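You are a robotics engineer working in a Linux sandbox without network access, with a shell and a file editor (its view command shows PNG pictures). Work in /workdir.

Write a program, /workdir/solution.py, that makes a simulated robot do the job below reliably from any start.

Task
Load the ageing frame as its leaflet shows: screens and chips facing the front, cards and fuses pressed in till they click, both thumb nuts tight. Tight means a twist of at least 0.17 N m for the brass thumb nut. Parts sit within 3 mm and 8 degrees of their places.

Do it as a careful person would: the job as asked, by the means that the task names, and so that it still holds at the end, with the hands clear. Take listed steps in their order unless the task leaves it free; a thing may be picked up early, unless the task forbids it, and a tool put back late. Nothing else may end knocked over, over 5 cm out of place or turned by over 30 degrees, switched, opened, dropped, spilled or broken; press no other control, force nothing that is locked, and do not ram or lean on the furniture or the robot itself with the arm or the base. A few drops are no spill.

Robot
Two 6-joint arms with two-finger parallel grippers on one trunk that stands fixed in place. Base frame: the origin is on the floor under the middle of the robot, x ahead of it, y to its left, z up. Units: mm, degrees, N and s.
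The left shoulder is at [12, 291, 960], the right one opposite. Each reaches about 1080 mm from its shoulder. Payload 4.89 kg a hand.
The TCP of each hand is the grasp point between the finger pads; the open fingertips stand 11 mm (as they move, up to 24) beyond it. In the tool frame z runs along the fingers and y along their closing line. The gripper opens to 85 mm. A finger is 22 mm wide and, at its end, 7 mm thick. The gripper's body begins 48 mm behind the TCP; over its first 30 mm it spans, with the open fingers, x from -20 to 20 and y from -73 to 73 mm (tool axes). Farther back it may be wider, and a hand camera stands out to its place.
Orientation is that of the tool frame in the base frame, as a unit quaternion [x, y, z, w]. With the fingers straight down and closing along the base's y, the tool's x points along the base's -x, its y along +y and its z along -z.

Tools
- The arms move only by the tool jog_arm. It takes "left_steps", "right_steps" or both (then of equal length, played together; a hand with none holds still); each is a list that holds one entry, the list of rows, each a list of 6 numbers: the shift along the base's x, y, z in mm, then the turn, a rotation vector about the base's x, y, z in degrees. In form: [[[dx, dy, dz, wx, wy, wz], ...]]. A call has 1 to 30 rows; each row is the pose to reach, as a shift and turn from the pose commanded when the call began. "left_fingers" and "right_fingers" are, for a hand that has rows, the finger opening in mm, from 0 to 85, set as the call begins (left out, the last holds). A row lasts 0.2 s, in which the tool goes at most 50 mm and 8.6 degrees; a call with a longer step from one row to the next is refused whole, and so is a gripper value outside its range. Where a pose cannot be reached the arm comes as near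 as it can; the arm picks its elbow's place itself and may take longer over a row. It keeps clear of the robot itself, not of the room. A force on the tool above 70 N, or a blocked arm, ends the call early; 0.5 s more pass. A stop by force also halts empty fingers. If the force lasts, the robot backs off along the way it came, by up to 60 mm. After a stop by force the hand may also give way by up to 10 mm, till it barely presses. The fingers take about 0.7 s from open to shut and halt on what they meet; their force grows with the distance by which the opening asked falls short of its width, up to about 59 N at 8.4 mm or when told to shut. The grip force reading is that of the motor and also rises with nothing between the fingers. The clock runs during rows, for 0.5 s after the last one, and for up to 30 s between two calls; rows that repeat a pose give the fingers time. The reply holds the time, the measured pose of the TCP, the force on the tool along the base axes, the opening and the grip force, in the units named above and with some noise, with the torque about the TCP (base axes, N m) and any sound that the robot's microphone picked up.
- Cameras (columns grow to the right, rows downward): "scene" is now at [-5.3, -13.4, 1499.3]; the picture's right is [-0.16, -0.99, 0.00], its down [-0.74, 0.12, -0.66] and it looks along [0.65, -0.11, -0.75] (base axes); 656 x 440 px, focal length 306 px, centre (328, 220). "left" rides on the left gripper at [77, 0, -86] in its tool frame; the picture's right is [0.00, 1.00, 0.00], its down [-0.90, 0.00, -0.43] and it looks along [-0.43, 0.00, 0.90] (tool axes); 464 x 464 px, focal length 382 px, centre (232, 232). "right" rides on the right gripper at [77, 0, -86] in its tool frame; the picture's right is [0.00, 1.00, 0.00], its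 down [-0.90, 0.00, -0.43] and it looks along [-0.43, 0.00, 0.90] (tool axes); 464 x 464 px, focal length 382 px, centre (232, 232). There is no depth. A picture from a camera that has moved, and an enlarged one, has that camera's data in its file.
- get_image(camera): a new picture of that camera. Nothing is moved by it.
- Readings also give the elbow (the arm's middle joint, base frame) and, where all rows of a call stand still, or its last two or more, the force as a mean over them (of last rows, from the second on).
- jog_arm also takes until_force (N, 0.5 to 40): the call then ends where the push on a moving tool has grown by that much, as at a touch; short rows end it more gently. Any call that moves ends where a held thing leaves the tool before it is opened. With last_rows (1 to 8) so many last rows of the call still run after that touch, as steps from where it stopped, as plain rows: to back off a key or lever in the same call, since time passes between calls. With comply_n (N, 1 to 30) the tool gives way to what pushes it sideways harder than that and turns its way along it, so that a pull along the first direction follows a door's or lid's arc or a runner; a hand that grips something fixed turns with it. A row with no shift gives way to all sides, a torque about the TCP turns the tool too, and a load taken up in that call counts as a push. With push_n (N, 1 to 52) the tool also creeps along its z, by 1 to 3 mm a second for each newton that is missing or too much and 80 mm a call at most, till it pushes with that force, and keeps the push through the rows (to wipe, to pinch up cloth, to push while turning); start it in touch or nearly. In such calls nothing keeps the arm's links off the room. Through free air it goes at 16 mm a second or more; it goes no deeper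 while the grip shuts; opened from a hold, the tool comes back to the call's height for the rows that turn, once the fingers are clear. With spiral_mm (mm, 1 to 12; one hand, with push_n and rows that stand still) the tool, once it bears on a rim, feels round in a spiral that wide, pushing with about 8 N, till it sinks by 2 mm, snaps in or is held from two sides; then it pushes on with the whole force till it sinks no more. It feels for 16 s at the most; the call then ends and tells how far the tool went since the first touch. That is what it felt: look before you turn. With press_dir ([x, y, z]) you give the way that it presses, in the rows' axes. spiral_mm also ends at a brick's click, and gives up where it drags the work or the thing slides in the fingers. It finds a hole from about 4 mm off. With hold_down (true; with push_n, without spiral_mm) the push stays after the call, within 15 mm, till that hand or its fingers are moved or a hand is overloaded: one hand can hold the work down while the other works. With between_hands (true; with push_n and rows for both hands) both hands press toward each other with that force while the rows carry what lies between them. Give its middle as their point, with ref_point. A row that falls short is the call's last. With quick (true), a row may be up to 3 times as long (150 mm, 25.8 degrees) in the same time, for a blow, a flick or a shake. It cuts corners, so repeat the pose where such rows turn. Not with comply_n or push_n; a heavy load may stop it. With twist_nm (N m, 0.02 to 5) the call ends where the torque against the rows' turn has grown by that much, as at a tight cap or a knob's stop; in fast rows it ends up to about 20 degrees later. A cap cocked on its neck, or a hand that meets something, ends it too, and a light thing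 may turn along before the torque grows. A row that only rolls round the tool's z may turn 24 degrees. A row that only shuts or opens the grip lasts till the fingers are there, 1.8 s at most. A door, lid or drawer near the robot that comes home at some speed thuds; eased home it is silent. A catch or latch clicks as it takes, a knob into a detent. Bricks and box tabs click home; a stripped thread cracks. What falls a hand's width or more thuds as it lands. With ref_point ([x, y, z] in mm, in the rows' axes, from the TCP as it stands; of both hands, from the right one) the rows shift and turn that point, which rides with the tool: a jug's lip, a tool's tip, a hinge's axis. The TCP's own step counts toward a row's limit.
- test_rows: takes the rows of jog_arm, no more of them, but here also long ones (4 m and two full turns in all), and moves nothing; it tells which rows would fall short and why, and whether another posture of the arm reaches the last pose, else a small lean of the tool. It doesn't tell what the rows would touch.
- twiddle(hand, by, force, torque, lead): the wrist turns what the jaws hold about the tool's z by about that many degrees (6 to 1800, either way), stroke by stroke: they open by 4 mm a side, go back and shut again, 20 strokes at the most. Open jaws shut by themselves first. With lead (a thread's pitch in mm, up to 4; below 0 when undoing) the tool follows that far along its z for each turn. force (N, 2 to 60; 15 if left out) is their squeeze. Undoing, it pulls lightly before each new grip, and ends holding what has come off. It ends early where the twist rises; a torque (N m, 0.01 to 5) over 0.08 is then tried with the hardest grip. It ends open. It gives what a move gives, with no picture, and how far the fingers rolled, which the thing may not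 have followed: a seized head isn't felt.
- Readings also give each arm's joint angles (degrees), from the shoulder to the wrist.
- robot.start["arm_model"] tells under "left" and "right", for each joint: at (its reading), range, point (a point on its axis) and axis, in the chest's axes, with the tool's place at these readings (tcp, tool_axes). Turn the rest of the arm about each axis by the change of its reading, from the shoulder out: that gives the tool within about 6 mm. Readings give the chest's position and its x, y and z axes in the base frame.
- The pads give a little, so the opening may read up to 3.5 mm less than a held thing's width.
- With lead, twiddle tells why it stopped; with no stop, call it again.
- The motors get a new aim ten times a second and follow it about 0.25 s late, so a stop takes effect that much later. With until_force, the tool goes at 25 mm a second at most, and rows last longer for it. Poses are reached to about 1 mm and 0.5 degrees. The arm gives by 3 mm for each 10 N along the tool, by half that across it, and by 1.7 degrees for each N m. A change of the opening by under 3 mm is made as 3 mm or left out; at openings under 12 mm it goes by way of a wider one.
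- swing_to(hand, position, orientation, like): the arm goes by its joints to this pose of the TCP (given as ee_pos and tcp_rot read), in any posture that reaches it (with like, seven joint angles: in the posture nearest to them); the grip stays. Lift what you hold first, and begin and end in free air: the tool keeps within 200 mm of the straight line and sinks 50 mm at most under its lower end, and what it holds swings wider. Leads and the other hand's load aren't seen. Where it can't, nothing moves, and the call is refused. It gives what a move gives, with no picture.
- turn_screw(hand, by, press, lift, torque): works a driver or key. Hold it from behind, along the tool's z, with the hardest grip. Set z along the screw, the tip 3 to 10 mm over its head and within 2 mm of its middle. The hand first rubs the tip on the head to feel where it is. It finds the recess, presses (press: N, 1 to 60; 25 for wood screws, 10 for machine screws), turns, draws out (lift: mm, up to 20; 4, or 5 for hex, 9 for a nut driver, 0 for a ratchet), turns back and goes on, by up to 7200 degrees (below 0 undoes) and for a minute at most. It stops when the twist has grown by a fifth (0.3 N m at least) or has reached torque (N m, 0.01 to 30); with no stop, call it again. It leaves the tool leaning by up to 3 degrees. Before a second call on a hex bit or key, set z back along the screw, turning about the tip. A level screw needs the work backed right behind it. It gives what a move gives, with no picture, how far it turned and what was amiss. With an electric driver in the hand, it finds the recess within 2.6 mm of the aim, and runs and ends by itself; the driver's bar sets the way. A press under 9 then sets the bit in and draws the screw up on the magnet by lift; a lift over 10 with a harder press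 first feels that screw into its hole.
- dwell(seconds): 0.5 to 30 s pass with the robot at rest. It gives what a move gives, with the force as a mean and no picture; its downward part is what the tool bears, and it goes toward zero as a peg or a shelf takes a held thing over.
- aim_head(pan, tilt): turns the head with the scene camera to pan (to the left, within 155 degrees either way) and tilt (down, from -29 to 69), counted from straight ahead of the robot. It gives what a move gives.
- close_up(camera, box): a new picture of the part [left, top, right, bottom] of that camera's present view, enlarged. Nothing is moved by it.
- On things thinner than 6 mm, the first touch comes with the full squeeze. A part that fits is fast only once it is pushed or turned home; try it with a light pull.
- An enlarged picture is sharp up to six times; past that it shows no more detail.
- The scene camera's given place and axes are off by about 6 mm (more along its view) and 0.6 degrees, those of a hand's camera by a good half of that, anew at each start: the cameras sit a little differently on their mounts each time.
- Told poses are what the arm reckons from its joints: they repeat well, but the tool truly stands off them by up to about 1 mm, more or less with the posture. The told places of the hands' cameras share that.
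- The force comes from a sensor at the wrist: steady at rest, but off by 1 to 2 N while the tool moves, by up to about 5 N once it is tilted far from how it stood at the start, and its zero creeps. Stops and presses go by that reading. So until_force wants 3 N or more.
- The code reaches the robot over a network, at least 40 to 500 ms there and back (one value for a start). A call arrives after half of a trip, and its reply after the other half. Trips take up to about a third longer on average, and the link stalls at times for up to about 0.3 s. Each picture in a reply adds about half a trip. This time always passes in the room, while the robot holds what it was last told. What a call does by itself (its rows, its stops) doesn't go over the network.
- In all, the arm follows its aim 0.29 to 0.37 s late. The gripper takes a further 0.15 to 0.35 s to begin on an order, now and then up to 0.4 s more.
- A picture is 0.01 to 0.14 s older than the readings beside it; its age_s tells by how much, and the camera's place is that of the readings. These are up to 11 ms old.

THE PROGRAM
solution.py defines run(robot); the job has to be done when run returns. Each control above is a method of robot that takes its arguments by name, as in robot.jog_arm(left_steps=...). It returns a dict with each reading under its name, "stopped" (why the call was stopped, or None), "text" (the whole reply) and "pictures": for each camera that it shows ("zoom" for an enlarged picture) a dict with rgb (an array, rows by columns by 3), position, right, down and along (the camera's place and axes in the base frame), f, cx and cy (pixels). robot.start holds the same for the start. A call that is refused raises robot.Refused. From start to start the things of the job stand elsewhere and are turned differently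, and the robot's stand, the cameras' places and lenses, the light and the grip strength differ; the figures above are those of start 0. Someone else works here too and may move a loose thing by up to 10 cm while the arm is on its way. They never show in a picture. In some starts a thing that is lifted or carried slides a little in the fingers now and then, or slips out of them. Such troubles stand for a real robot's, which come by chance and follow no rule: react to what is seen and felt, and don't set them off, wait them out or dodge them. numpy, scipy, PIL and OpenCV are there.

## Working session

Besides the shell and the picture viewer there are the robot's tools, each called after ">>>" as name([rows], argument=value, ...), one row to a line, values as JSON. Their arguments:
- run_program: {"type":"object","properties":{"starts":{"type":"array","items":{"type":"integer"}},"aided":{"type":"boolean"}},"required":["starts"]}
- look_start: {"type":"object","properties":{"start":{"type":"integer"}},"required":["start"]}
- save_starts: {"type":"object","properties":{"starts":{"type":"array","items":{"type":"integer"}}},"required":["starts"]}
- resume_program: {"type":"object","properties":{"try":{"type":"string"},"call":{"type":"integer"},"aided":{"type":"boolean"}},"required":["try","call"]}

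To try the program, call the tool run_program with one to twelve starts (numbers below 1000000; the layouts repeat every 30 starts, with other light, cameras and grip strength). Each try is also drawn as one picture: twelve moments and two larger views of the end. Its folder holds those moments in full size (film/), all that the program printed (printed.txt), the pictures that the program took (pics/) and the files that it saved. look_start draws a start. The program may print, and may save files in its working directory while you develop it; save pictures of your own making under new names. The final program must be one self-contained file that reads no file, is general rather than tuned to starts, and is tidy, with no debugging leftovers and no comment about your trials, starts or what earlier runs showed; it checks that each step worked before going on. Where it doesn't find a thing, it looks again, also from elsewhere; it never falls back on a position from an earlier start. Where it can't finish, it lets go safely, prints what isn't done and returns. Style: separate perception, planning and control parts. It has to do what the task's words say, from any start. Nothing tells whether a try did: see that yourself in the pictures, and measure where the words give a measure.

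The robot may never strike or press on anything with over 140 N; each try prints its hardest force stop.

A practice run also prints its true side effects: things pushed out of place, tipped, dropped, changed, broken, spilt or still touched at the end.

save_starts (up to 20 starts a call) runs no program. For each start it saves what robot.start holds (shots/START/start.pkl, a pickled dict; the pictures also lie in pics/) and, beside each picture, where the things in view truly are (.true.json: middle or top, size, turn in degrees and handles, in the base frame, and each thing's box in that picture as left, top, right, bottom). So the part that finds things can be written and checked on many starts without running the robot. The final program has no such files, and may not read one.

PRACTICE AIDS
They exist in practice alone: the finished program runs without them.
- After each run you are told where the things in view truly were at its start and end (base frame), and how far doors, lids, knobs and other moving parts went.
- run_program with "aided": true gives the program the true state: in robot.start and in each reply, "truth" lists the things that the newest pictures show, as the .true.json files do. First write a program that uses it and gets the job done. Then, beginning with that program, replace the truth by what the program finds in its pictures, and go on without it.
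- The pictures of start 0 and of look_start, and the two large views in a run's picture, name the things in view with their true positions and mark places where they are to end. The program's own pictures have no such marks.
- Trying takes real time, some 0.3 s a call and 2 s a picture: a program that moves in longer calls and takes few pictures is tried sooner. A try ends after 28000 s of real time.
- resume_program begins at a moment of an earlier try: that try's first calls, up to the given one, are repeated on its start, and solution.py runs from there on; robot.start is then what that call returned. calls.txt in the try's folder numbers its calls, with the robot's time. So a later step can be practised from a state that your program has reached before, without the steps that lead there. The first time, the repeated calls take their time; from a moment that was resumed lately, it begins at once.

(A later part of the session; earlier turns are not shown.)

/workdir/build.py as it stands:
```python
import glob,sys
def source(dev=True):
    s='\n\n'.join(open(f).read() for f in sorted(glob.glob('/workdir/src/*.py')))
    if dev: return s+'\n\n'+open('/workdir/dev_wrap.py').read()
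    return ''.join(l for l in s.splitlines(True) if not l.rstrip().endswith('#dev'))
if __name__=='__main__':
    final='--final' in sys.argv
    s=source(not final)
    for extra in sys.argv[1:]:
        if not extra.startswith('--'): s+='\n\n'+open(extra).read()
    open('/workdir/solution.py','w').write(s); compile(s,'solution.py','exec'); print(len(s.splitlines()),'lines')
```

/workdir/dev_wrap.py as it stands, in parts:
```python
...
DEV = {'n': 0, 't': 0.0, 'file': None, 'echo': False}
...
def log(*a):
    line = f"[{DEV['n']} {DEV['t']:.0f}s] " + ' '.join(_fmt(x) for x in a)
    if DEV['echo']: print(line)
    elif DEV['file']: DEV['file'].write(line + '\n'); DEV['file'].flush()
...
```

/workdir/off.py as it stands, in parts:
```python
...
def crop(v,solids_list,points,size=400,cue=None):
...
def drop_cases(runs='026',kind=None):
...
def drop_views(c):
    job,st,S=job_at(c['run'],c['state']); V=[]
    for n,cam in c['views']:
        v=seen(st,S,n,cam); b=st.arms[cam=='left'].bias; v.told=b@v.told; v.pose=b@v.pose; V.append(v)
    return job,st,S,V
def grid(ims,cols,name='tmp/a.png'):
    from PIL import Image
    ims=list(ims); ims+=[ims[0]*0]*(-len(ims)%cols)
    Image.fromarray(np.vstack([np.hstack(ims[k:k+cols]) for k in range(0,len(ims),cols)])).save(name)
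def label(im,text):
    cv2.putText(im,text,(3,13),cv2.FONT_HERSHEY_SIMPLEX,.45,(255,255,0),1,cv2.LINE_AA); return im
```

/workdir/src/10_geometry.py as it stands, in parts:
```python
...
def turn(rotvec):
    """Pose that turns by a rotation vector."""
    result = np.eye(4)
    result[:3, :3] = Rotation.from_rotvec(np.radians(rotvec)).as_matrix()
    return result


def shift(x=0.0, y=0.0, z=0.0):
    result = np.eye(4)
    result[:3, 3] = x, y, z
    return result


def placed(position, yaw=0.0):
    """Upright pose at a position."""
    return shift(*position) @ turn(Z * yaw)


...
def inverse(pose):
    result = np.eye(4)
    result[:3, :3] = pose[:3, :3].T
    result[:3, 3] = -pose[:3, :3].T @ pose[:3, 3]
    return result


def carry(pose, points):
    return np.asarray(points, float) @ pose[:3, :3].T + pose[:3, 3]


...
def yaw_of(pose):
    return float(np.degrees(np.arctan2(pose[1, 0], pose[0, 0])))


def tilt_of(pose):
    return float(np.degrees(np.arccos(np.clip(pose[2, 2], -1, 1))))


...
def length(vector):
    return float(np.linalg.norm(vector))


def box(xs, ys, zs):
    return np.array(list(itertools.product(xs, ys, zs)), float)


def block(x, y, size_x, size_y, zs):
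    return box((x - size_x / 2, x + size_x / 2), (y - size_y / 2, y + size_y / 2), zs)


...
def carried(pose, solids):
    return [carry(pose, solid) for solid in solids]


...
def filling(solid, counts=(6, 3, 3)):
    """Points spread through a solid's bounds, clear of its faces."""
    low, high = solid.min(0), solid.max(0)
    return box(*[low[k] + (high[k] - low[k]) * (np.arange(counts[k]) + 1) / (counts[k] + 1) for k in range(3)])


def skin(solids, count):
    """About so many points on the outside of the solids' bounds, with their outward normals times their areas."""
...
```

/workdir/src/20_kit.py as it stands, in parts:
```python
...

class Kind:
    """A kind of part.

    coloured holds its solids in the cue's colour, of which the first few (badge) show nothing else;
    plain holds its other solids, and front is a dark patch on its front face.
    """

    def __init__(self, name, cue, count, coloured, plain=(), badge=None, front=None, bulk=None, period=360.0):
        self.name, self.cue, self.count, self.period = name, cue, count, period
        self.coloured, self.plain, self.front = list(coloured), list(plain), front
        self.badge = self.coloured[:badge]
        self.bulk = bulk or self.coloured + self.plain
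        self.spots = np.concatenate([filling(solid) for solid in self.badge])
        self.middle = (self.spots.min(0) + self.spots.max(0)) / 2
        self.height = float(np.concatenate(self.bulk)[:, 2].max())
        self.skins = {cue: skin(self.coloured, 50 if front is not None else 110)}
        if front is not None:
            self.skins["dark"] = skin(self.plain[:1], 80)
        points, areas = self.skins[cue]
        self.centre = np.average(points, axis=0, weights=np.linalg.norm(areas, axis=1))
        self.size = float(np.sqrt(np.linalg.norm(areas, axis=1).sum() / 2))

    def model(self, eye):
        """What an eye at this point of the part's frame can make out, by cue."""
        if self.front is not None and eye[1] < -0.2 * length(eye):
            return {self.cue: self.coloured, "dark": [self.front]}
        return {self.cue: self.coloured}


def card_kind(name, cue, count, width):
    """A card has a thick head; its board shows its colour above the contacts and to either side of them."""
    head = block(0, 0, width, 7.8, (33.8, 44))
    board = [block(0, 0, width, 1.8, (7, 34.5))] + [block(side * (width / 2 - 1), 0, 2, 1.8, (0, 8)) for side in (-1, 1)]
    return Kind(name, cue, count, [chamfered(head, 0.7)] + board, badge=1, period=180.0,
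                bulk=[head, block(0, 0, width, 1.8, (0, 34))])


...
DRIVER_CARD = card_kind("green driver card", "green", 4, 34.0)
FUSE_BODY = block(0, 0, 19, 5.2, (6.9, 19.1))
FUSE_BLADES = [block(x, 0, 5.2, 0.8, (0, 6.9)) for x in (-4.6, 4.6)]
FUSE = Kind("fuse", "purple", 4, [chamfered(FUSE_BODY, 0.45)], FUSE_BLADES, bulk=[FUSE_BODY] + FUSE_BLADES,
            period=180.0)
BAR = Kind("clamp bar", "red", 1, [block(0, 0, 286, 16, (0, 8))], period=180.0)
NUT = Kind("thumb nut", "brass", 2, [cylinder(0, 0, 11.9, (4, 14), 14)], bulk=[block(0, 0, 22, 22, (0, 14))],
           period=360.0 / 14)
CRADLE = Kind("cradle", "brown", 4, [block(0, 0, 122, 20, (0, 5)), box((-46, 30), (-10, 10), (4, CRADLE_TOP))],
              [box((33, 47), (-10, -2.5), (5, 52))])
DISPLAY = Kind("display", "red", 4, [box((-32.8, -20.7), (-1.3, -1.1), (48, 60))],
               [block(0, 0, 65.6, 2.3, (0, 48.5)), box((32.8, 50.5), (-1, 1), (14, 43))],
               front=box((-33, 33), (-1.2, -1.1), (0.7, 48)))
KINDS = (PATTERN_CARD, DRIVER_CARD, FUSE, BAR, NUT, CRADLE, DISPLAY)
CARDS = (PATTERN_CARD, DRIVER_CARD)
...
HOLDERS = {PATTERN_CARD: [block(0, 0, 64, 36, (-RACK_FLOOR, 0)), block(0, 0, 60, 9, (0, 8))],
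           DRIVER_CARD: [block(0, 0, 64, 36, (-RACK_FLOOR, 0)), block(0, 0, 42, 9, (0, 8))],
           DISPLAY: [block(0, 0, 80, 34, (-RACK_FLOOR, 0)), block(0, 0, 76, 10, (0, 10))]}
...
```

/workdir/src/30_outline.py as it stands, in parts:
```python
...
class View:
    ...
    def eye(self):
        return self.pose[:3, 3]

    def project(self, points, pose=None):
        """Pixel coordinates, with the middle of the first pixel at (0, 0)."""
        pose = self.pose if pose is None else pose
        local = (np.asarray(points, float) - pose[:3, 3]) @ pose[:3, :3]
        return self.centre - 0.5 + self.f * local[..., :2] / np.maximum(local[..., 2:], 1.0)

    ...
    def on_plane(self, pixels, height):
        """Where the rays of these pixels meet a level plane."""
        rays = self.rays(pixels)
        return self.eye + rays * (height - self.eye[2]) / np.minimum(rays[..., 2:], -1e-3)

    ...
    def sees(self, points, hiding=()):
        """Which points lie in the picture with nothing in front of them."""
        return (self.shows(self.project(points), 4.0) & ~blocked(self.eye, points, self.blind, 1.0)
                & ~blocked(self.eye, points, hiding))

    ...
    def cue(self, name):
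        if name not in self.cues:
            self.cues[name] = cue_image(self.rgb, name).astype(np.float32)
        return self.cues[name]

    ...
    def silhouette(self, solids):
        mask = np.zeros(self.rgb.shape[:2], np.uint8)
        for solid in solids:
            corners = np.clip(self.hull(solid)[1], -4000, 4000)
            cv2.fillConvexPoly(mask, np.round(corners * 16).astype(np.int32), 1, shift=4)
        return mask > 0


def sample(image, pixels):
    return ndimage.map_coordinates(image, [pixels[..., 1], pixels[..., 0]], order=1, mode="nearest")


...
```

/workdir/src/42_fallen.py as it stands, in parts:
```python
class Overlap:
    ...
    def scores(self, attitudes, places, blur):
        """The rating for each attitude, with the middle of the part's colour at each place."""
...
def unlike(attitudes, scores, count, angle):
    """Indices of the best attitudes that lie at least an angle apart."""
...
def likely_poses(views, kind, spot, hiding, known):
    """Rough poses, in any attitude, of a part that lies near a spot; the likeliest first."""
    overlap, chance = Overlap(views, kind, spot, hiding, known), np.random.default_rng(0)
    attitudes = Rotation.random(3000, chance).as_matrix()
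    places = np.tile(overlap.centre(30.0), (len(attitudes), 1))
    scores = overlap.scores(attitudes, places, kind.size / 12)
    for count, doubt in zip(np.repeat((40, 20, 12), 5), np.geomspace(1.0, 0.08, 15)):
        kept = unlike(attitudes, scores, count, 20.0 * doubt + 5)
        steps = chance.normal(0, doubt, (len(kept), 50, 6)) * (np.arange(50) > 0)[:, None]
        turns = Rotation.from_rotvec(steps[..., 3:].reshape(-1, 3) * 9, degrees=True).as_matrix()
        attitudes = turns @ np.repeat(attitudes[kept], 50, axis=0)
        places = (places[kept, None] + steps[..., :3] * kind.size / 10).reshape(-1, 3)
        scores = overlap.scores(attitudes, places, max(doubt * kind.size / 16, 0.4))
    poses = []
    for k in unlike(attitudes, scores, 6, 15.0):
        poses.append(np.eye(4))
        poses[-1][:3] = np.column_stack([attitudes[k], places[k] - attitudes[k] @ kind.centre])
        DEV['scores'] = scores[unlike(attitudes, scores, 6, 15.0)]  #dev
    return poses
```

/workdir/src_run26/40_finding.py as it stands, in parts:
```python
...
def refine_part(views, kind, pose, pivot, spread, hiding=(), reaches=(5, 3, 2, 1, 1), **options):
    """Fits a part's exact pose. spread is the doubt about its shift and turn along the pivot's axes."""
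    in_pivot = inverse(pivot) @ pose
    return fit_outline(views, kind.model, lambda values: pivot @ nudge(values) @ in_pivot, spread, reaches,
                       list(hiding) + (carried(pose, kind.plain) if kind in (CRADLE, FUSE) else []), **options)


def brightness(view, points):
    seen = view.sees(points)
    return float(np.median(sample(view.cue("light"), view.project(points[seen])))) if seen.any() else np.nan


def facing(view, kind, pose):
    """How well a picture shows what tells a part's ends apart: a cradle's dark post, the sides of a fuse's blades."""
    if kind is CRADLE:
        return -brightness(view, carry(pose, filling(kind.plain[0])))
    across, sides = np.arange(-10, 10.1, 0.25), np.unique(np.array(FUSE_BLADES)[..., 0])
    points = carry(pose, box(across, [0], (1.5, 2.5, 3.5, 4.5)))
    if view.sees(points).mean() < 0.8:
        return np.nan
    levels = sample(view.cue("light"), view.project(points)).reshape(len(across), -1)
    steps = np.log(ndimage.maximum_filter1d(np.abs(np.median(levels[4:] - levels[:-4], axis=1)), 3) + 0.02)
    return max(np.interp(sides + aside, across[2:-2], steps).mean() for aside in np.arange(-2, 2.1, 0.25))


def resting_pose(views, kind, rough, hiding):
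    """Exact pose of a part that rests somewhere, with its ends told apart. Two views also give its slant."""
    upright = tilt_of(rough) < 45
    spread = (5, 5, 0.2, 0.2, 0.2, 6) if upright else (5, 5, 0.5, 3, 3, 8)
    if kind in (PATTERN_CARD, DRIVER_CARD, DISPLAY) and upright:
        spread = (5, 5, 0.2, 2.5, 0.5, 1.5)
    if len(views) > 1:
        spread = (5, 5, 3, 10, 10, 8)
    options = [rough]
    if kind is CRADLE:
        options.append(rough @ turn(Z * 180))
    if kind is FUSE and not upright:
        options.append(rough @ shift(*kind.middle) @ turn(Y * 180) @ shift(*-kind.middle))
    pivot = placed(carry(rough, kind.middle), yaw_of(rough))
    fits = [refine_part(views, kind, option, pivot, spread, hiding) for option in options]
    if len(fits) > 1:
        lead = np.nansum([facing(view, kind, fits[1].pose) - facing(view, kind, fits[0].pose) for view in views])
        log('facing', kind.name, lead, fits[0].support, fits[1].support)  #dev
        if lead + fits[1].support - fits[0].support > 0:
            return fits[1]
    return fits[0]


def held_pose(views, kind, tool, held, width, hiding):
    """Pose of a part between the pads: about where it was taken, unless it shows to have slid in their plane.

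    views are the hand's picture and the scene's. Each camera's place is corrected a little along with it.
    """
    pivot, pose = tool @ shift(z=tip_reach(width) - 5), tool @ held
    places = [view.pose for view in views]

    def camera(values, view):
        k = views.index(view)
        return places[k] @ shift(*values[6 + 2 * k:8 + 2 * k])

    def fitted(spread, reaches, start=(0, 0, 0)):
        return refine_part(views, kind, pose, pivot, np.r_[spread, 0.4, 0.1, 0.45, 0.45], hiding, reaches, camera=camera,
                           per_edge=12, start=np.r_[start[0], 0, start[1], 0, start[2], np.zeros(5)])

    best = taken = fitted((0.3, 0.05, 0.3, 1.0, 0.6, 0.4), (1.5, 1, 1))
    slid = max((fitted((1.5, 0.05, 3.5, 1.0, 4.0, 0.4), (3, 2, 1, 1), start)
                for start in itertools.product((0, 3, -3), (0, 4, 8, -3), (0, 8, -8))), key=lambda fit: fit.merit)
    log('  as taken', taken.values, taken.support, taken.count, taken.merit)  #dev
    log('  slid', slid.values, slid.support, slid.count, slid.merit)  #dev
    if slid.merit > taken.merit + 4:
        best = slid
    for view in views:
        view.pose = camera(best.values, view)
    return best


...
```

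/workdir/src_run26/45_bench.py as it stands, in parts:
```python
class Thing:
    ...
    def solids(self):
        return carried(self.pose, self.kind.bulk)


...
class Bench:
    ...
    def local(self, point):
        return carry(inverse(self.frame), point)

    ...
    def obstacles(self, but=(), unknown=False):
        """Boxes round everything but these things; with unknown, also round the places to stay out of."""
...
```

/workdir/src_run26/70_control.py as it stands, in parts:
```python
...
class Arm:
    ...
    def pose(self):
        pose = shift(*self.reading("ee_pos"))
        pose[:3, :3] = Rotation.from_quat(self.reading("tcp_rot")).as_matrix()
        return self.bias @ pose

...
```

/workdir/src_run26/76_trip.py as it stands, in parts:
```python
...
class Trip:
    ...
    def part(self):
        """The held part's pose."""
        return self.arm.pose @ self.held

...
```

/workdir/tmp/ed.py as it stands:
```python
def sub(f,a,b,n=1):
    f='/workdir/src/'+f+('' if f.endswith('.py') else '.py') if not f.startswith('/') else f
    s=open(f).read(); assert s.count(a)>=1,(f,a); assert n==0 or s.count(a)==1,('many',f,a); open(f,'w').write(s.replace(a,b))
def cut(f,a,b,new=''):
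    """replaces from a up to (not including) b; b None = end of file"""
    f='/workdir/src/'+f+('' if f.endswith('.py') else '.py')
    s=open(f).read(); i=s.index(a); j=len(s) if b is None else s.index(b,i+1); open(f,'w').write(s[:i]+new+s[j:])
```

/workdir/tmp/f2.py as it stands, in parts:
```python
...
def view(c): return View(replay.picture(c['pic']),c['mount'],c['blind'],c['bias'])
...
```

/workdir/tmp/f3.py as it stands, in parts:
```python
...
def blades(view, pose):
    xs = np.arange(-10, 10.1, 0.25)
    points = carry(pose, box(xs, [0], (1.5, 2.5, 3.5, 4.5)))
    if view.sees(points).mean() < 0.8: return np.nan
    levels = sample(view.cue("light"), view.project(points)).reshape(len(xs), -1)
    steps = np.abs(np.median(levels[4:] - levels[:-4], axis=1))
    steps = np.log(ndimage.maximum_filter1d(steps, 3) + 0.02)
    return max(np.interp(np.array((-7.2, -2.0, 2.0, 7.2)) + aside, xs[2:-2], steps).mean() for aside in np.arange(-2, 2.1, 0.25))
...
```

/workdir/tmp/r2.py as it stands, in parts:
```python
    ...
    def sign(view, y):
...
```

View /workdir/tmp/a.png

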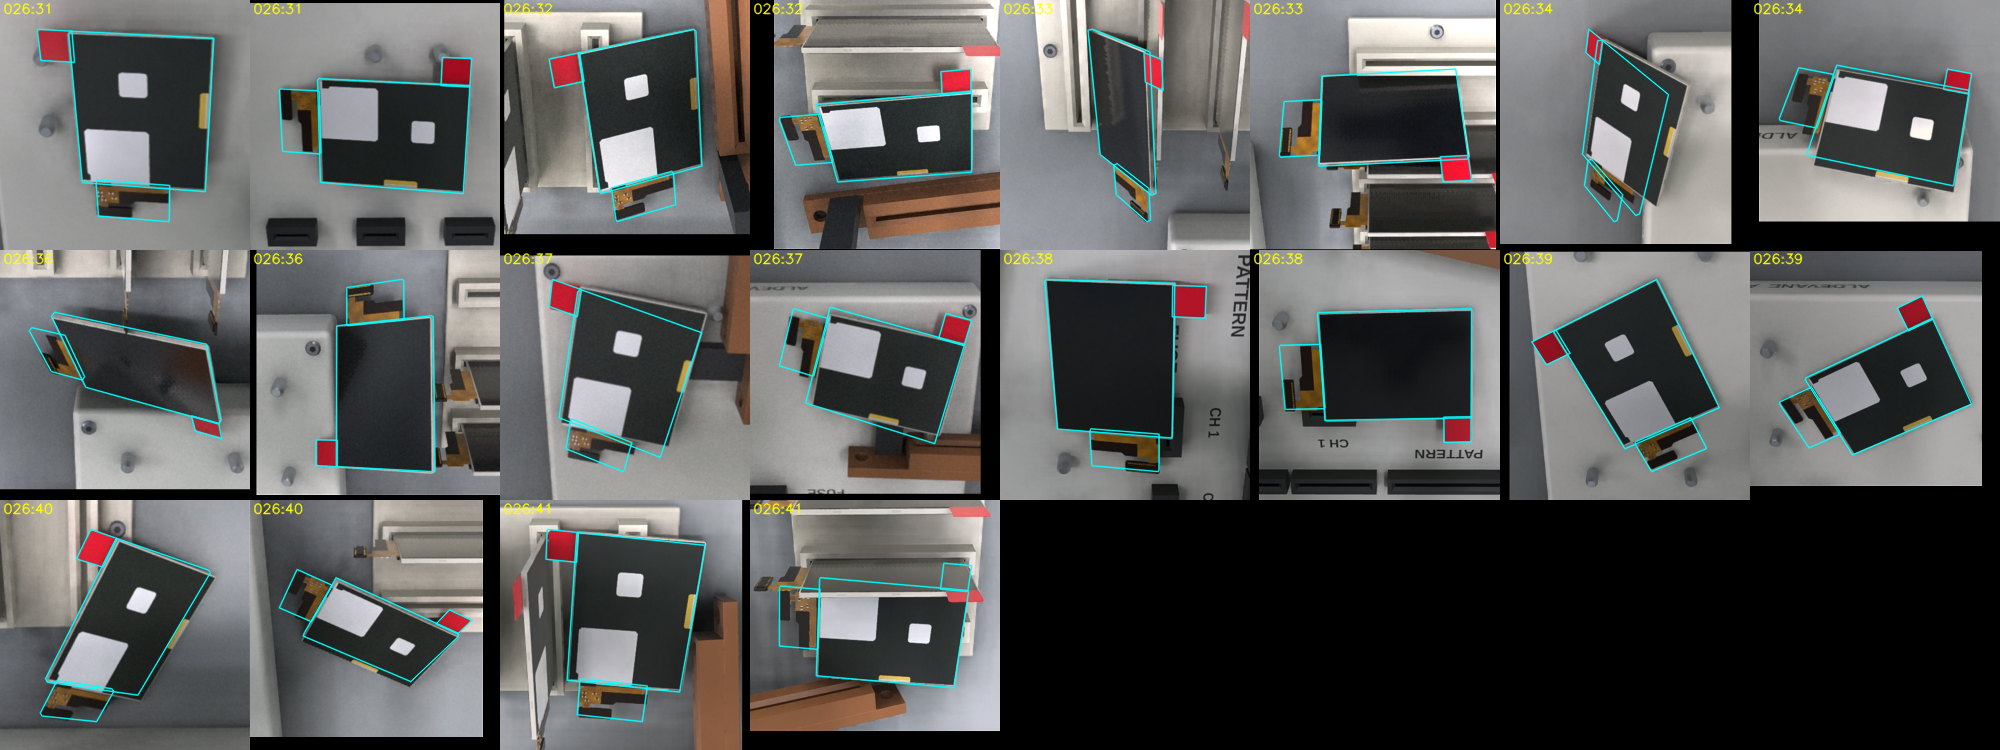

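```bash
cd /workdir && cat > tmp/t26.py <<'E'
exec(open('off.py').read())
ims=[]
BACK=box((-32.5,32.5),(1.1,1.2),(0.5,48))
def model(eye):
    if eye[1]>0.2*length(eye): return {'red':DISPLAY.coloured,'dark':[BACK]}
    return Kind.model(DISPLAY,eye)
DISPLAY.model=model
for c in drop_cases('026','display'):
    if c['run'][-2:] not in ('39','31','38','32'): continue
    job,st,S,V=drop_views(c); t=c['truth']; k=c['kind']; b=st.bench
    known=[s for x in b.things if x.kind.cue==k.cue for s in carried(x.pose,x.kind.coloured)]
    hid=b.obstacles(); spot=c['spot']
    v=V[0]; m=(v.cue('red')>.5)&~ndimage.binary_dilation(v.silhouette(known),iterations=4); lab,n=ndimage.label(m)
    if n: j=np.argmax(np.bincount(lab.ravel())[1:])+1; spot=v.on_plane(np.argwhere(lab==j).mean(0)[::-1],t['centre'][2])
    P=likely_poses(V,k,spot,hid,known)
    fits=[refine_part(V,k,p,placed(carry(p,k.centre)),(3,3,3,8,8,8),hid,(5,3,2,1,1)) for p in P]
    f=max(fits,key=lambda f:f.merit); print(c['run'],f.support,f.merit,tilt_of(f.pose@turn(X*90)),b.local(carry(f.pose,(0,0,24))))
    side=np.sign(carry(inverse(f.pose),V[0].eye)[1])
    xs,zs=np.meshgrid(np.arange(-40,56,.125),np.arange(64,-6,-.125))
    pts=carry(f.pose,np.stack([xs,xs*0+1.15*side,zs],-1))
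    im=np.mean([cv2.remap(v.rgb,v.project(pts).astype(np.float32),None,cv2.INTER_LINEAR) for v in V],0).clip(0,255).astype(np.uint8)
    for x in range(-40,56,10): im[:,int((x+40)*8)]=(0,255,255); cv2.putText(im,str(x),(int((x+40)*8),12),0,.4,(255,255,0))
    for z in range(0,64,10): im[int((64-z)*8)]=(0,255,255); cv2.putText(im,str(z),(0,int((64-z)*8)),0,.4,(255,255,0))
    ims.append(im)
grid(ims,2)
E
python3 tmp/t26.py
```

```text
026:31 0.8306122448979592 365.66875796809745 168.61354804554898 [  6.7  -33.07  10.6 ]
026:32 0.8454545454545455 405.59844810271795 161.44936623368065 [-239.77  -16.49  -18.17]
026:38 0.8351870576339737 387.27853934728967 10.36803982899639 [-62.47  -0.42   5.23]
026:39 0.8371868978805395 378.38913546770425 179.38536534429622 [-70.37 -46.07   0.83]
```

View /workdir/tmp/a.png

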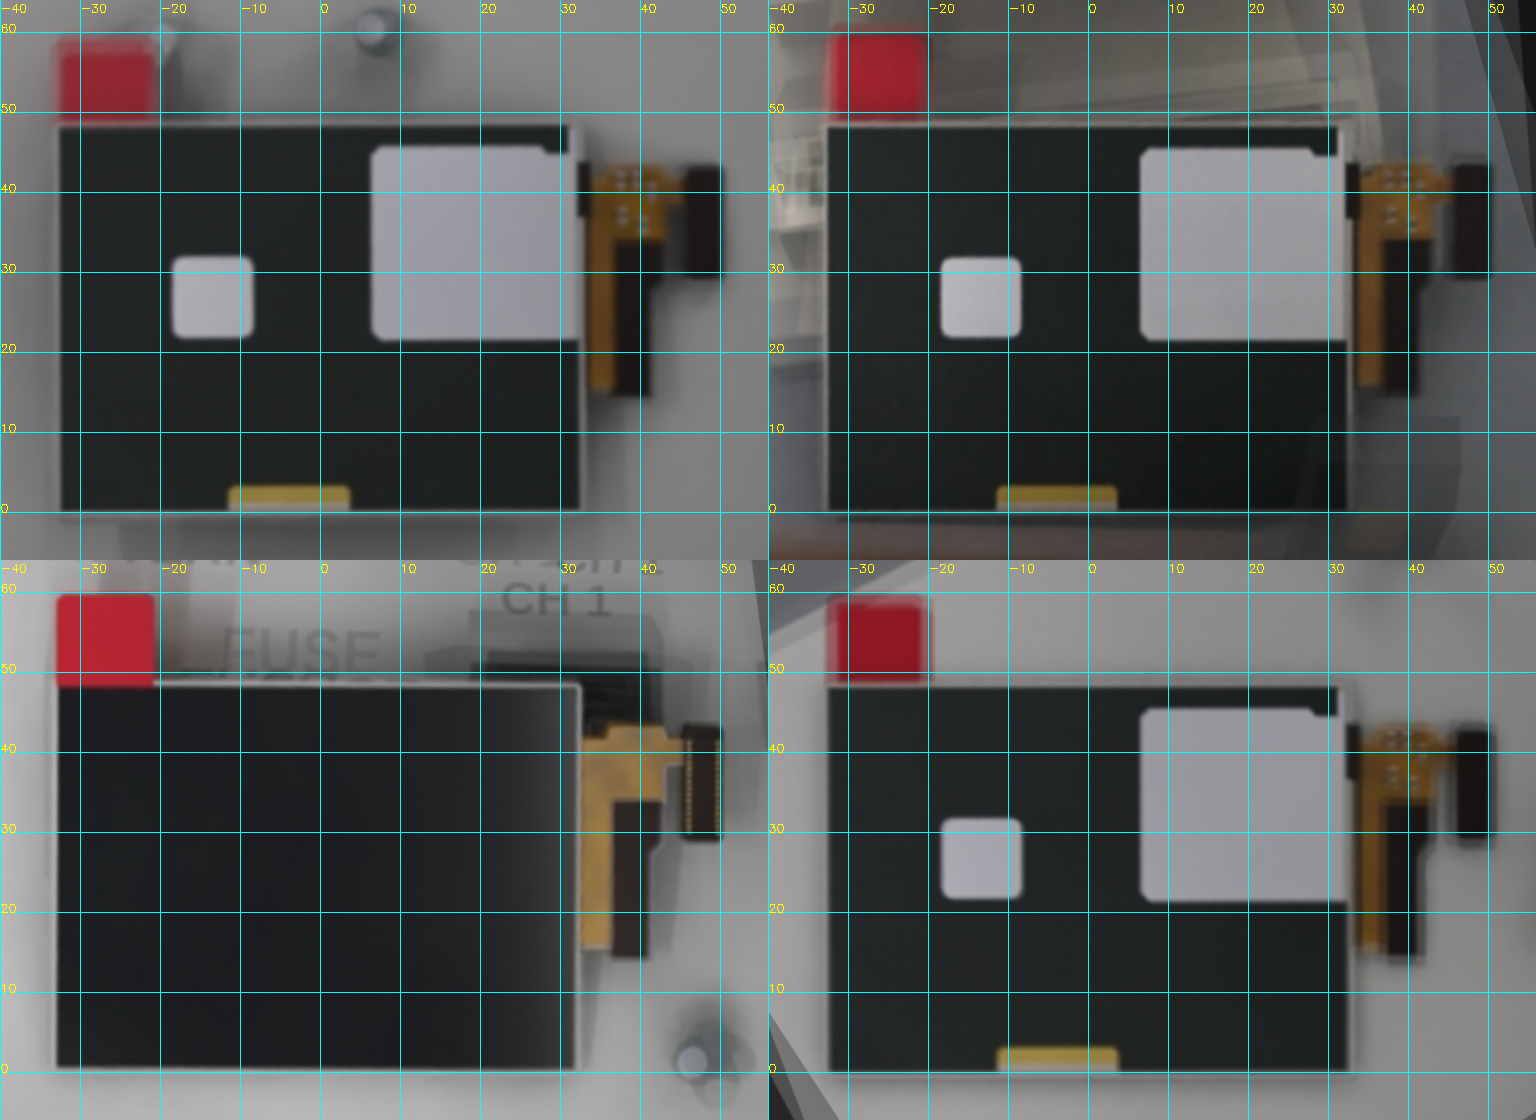

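```bash
cd /workdir && cat > tmp/e1.py <<'E'
exec(open('/workdir/tmp/ed.py').read())
cut('20_kit','class Kind:','def card_kind','''class Kind:
    """A kind of part.

    coloured holds its solids in the cue's colour, of which the first few (badge) show nothing else; plain holds
    its other solids. front and back hold light and dark patches on those faces. Turned half round its twin axis,
    it looks nearly the same.
    """

    def __init__(self, name, cue, count, coloured, plain=(), badge=None, bulk=None, period=360.0, twin_axis=None,
                 front=None, back=None):
        self.name, self.cue, self.count, self.period = name, cue, count, period
        self.coloured, self.plain, self.front, self.back = list(coloured), list(plain), front or {}, back or {}
        self.badge = self.coloured[:badge]
        self.bulk = bulk or self.coloured + self.plain
        self.spots = np.concatenate([filling(solid) for solid in self.badge])
        self.middle = (self.spots.min(0) + self.spots.max(0)) / 2
        self.height = float(np.concatenate(self.bulk)[:, 2].max())
        self.twin = None if twin_axis is None else shift(*self.middle) @ turn(180 * twin_axis) @ shift(*-self.middle)
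        self.skins = {cue: skin(self.coloured, 50), "dark": skin(self.plain[:1], 80)} if front else {cue: skin(self.coloured, 110)}
        points, areas = self.skins[cue]
        self.centre = np.average(points, axis=0, weights=np.linalg.norm(areas, axis=1))
        self.size = float(np.sqrt(np.linalg.norm(areas, axis=1).sum() / 2))

    def model(self, eye):
        """What an eye at this point of the part's frame can make out, by cue."""
        patches = {} if abs(eye[1]) < 0.2 * length(eye) else self.front if eye[1] < 0 else self.back
        return {self.cue: self.coloured, **patches}


''')
sub('20_kit','''badge=1, period=180.0,
                bulk=[head, block(0, 0, width, 1.8, (0, 34))])''','''badge=1, period=180.0, twin_axis=Z,
                bulk=[head, block(0, 0, width, 1.8, (0, 34))])''')
sub('20_kit','''FUSE_BODY = block''','''CARD_CHIP = block(0, 0, 11, 1.8, (15, 25))
FUSE_BODY = block''')
sub('20_kit','''            period=180.0)
BAR''','''            period=180.0, twin_axis=Y)
BAR''')
sub('20_kit','''(0, 8))], period=180.0)
NUT''','''(0, 8))], period=180.0, twin_axis=X)
NUT''')
sub('20_kit','period=360.0 / 14)','period=360.0 / 14, twin_axis=X)')
sub('20_kit','''[box((33, 47), (-10, -2.5), (5, 52))])''','''[box((33, 47), (-10, -2.5), (5, 52))], twin_axis=Z)''')
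sub('20_kit','''               front=box((-33, 33), (-1.2, -1.1), (0.7, 48)))''','''               front={"dark": [box((-33, 32.4), (-1.2, -1.1), (0.7, 48))]},
               back={"dark": [box((-32.5, 32.3), (1.1, 1.2), (0.4, 48.2))],
                     "light": [box((-18.6, -8.4), (1.1, 1.2), (21.8, 32)), box((6.4, 32.3), (1.1, 1.2), (21.5, 45.5))]})''')
cut('40_finding','def facing(','    across, sides','''def facing(view, kind, pose):
    """How well a picture shows what tells a part from its twin: a cradle's post, a card's chip, a fuse's blades."""
    if kind is CRADLE:
        return -brightness(view, carry(pose, filling(kind.plain[0])))
    if kind in CARDS:
        eye, points = carry(inverse(pose), view.eye), carry(pose, filling(CARD_CHIP))
        points = points[view.sees(points, carried(pose, kind.bulk[:1]))]
        bare = np.sum(sample(view.cue(kind.cue), view.project(points)) > 0.3) - len(points) / 2
        return bare / 54 * np.clip(4 * eye[1] / length(eye), -1, 1) ** 3
    if kind is not FUSE:
        return pose[2, 2]
''')
cut('40_finding','def resting_pose(','def held_pose(','''def told_from_twin(views, kind, rough, spread, hiding):
    """Fits a part near a rough pose, either way round."""
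    pivot = placed(carry(rough, kind.middle), yaw_of(rough))
    first, second = (refine_part(views, kind, pose, pivot, spread, hiding) for pose in (rough, rough @ kind.twin))
    lead = np.nansum([facing(view, kind, second.pose) - facing(view, kind, first.pose) for view in views])
    log('facing', kind.name, lead, first.support, second.support)  #dev
    return second if lead + second.support - first.support > 0 else first


def resting_pose(views, kind, rough, hiding):
    """Exact pose of a part that rests somewhere. Two views also give its slant."""
    upright = tilt_of(rough) < 45
    spread = (5, 5, 0.2, 0.2, 0.2, 6) if upright else (5, 5, 0.5, 3, 3, 8)
    if kind in HOLDERS and upright:
        spread = (5, 5, 0.2, 2.5, 0.5, 1.5)
    if len(views) > 1:
        spread = (5, 5, 3, 10, 10, 8)
    elif kind is CRADLE or kind is FUSE and not upright:
        return told_from_twin(views, kind, rough, spread, hiding)
    return refine_part(views, kind, rough, placed(carry(rough, kind.middle), yaw_of(rough)), spread, hiding)


''')
open('/workdir/src/42_fallen.py','a').write('''

def any_pose(views, kind, guess, hiding, known):
    """Exact pose of a part that lies near a guess in any attitude. known holds other solids of its colour."""
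    spread = (3, 3, 3, 8, 8, 8)
    fits = [refine_part(views, kind, pose, placed(carry(pose, kind.centre)), spread, hiding, (4, 3, 2, 1, 1))
            for pose in [guess] + likely_poses(views, kind, carry(guess, kind.centre), hiding, known)]
    log('any pose', kind.name, np.round([fit.merit for fit in fits]), np.array([fit.support for fit in fits]))  #dev
    best = max(fits, key=lambda fit: fit.merit)
    return best if kind.twin is None else told_from_twin(views, kind, best.pose, spread, hiding)
''')
sub('42_fallen',"        DEV['scores'] = scores[unlike(attitudes, scores, 6, 15.0)]  #dev\n",'')
E
python3 tmp/e1.py; cat > tmp/t25.py <<'E'
exec(open('off.py').read())
import time
ims=[]; DEV['echo']=len(sys.argv)>4
for c in drop_cases(sys.argv[1],sys.argv[2]):
    job,st,S,V=drop_views(c); t=c['truth']; k=c['kind']; b=st.bench
    if len(V)<2: continue
    V=V[:int(sys.argv[3])]
    known=[s for x in b.things if x.kind.cue==k.cue for s in carried(x.pose,x.kind.coloured)]
    hid=b.obstacles(); spot=c['spot']
    if k is DISPLAY:
        v=V[0]; m=(v.cue('red')>.5)&~ndimage.binary_dilation(v.silhouette(known),iterations=4); lab,n=ndimage.label(m)
        if n: j=np.argmax(np.bincount(lab.ravel())[1:])+1; spot=v.on_plane(np.argwhere(lab==j).mean(0)[::-1],t['centre'][2])
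    t0=time.time(); f=any_pose(V,k,shift(*spot-k.centre),hid,known)
    pts=np.concatenate(k.bulk); mid=carry(f.pose,(pts.min(0)+pts.max(0))/2)
    print(c['run'],k.name,'off',(mid-t['centre']).round(1),'tilt',round(tilt_of(f.pose@turn(X*-90*(k is DISPLAY)))),t['tilt'],'sup %.2f %d'%(f.support,f.count),'%.1f'%(time.time()-t0))
    for v in V[:2]: ims.append(label(crop(v,[(carried(f.pose,k.bulk),(0,255,255)),(carried(f.pose,[CARD_CHIP-(0,2,0)]*(k in CARDS)),(255,255,0))],carry(f.pose,pts),200),c['run']))
grid(ims,10)
E
python3 tmp/t25.py 026 display 2 & python3 tmp/t25.py 026 card,cradle,fuse,bar 2 > tmp/o.txt; wait; cat tmp/o.txt
```

```text
026:31 display off [-0.4 -0.6 -1.2] tilt 12 11 sup 0.89 749 3.5
026:32 display off [ 0.3 -0.2 -1. ] tilt 19 19 sup 0.92 740 4.3
026:33 display off [ 0.1 -0.5 -1.1] tilt 123 122 sup 0.96 360 3.4
026:34 display off [ 0.1 -0.6 -0.2] tilt 44 44 sup 0.86 734 3.7
026:36 display off [ 0.5 -0.3 -0.9] tilt 140 140 sup 0.98 454 3.0
026:37 display off [-0.6  0.4 -0.7] tilt 9 9 sup 0.87 771 4.3
026:38 display off [ 0.9 -0.1 -1.2] tilt 169 169 sup 0.99 501 2.7
026:39 display off [ 0.1 -0.3 -1.1] tilt 0 0 sup 0.92 805 3.0
026:40 display off [-0.3  0.5 -0.4] tilt 22 22 sup 0.88 711 2.9
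026:41 display off [-0.3 -0.3 -0.5] tilt 1 0 sup 0.88 606 4.0
026:31 green driver card off [-0.5  0.2 -1.6] tilt 5 5 sup 0.99 236 3.0
026:31 cradle off [ 0.  -0.7 -2.3] tilt 91 91 sup 0.93 320 3.1
026:31 fuse off [-0.4  0.3 -1.2] tilt 23 23 sup 1.00 242 3.1
026:32 green driver card off [ 0.8  3.  -4.9] tilt 14 3 sup 0.66 95 3.1
026:32 fuse off [ 0.7  0.7 -0.7] tilt 1 0 sup 1.00 248 3.0
026:33 fuse off [-1.  -0.1 -0.9] tilt 92 90 sup 1.00 224 3.4
026:33 cradle off [-32.9  -1.4 -27.3] tilt 103 77 sup 0.51 211 3.1
026:34 cradle off [-0.1 -0.4 -0.3] tilt 91 91 sup 0.95 345 3.3
026:34 fuse off [ 0.4 -0.5 -0.1] tilt 93 90 sup 1.00 226 3.1
026:35 clamp bar off [ 1.8 -1.1 -1.1] tilt 7 0 sup 1.00 238 2.1
026:36 fuse off [ 0.3 -0.2  0.2] tilt 179 180 sup 0.99 206 2.8
026:36 green driver card off [ 3.1  1.5 -2.9] tilt 178 3 sup 0.50 104 3.0
026:36 cradle off [-0.1  0.6 -0.7] tilt 1 0 sup 1.00 389 3.3
026:37 fuse off [-0.2  0.7  5.6] tilt 178 1 sup 1.00 221 2.9
026:37 cradle off [-0.3 -0.  -1.3] tilt 91 90 sup 0.84 339 3.5
026:38 cradle off [ 0.5  0.  -0.6] tilt 1 0 sup 0.99 399 3.2
026:38 clamp bar off [-5.2  4.7 -1. ] tilt 51 0 sup 0.97 240 2.8
026:38 blue pattern card off [ 0.9 -0.2 -0.8] tilt 85 85 sup 0.94 473 3.5
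026:39 cradle off [-0.1  0.5 -1. ] tilt 90 91 sup 0.78 347 3.0
026:39 green driver card off [-0.8  0.2 -2.2] tilt 103 102 sup 0.94 405 3.3
026:40 cradle off [-0.1  0.1 -0.4] tilt 67 67 sup 0.96 342 3.2
026:40 fuse off [ 0.   0.2 -1.4] tilt 88 90 sup 0.99 245 3.4
026:40 green driver card off [-0.3  0.4 -0.5] tilt 5 5 sup 1.00 243 3.2
026:41 cradle off [ 0.1 -0.7 -1.4] tilt 90 89 sup 0.93 347 3.1
026:41 green driver card off [ 0.3 -2.1 -3. ] tilt 4 3 sup 0.95 66 3.1
026:41 fuse off [ 0.1  0.1 -1. ] tilt 90 87 sup 1.00 222 3.3
```

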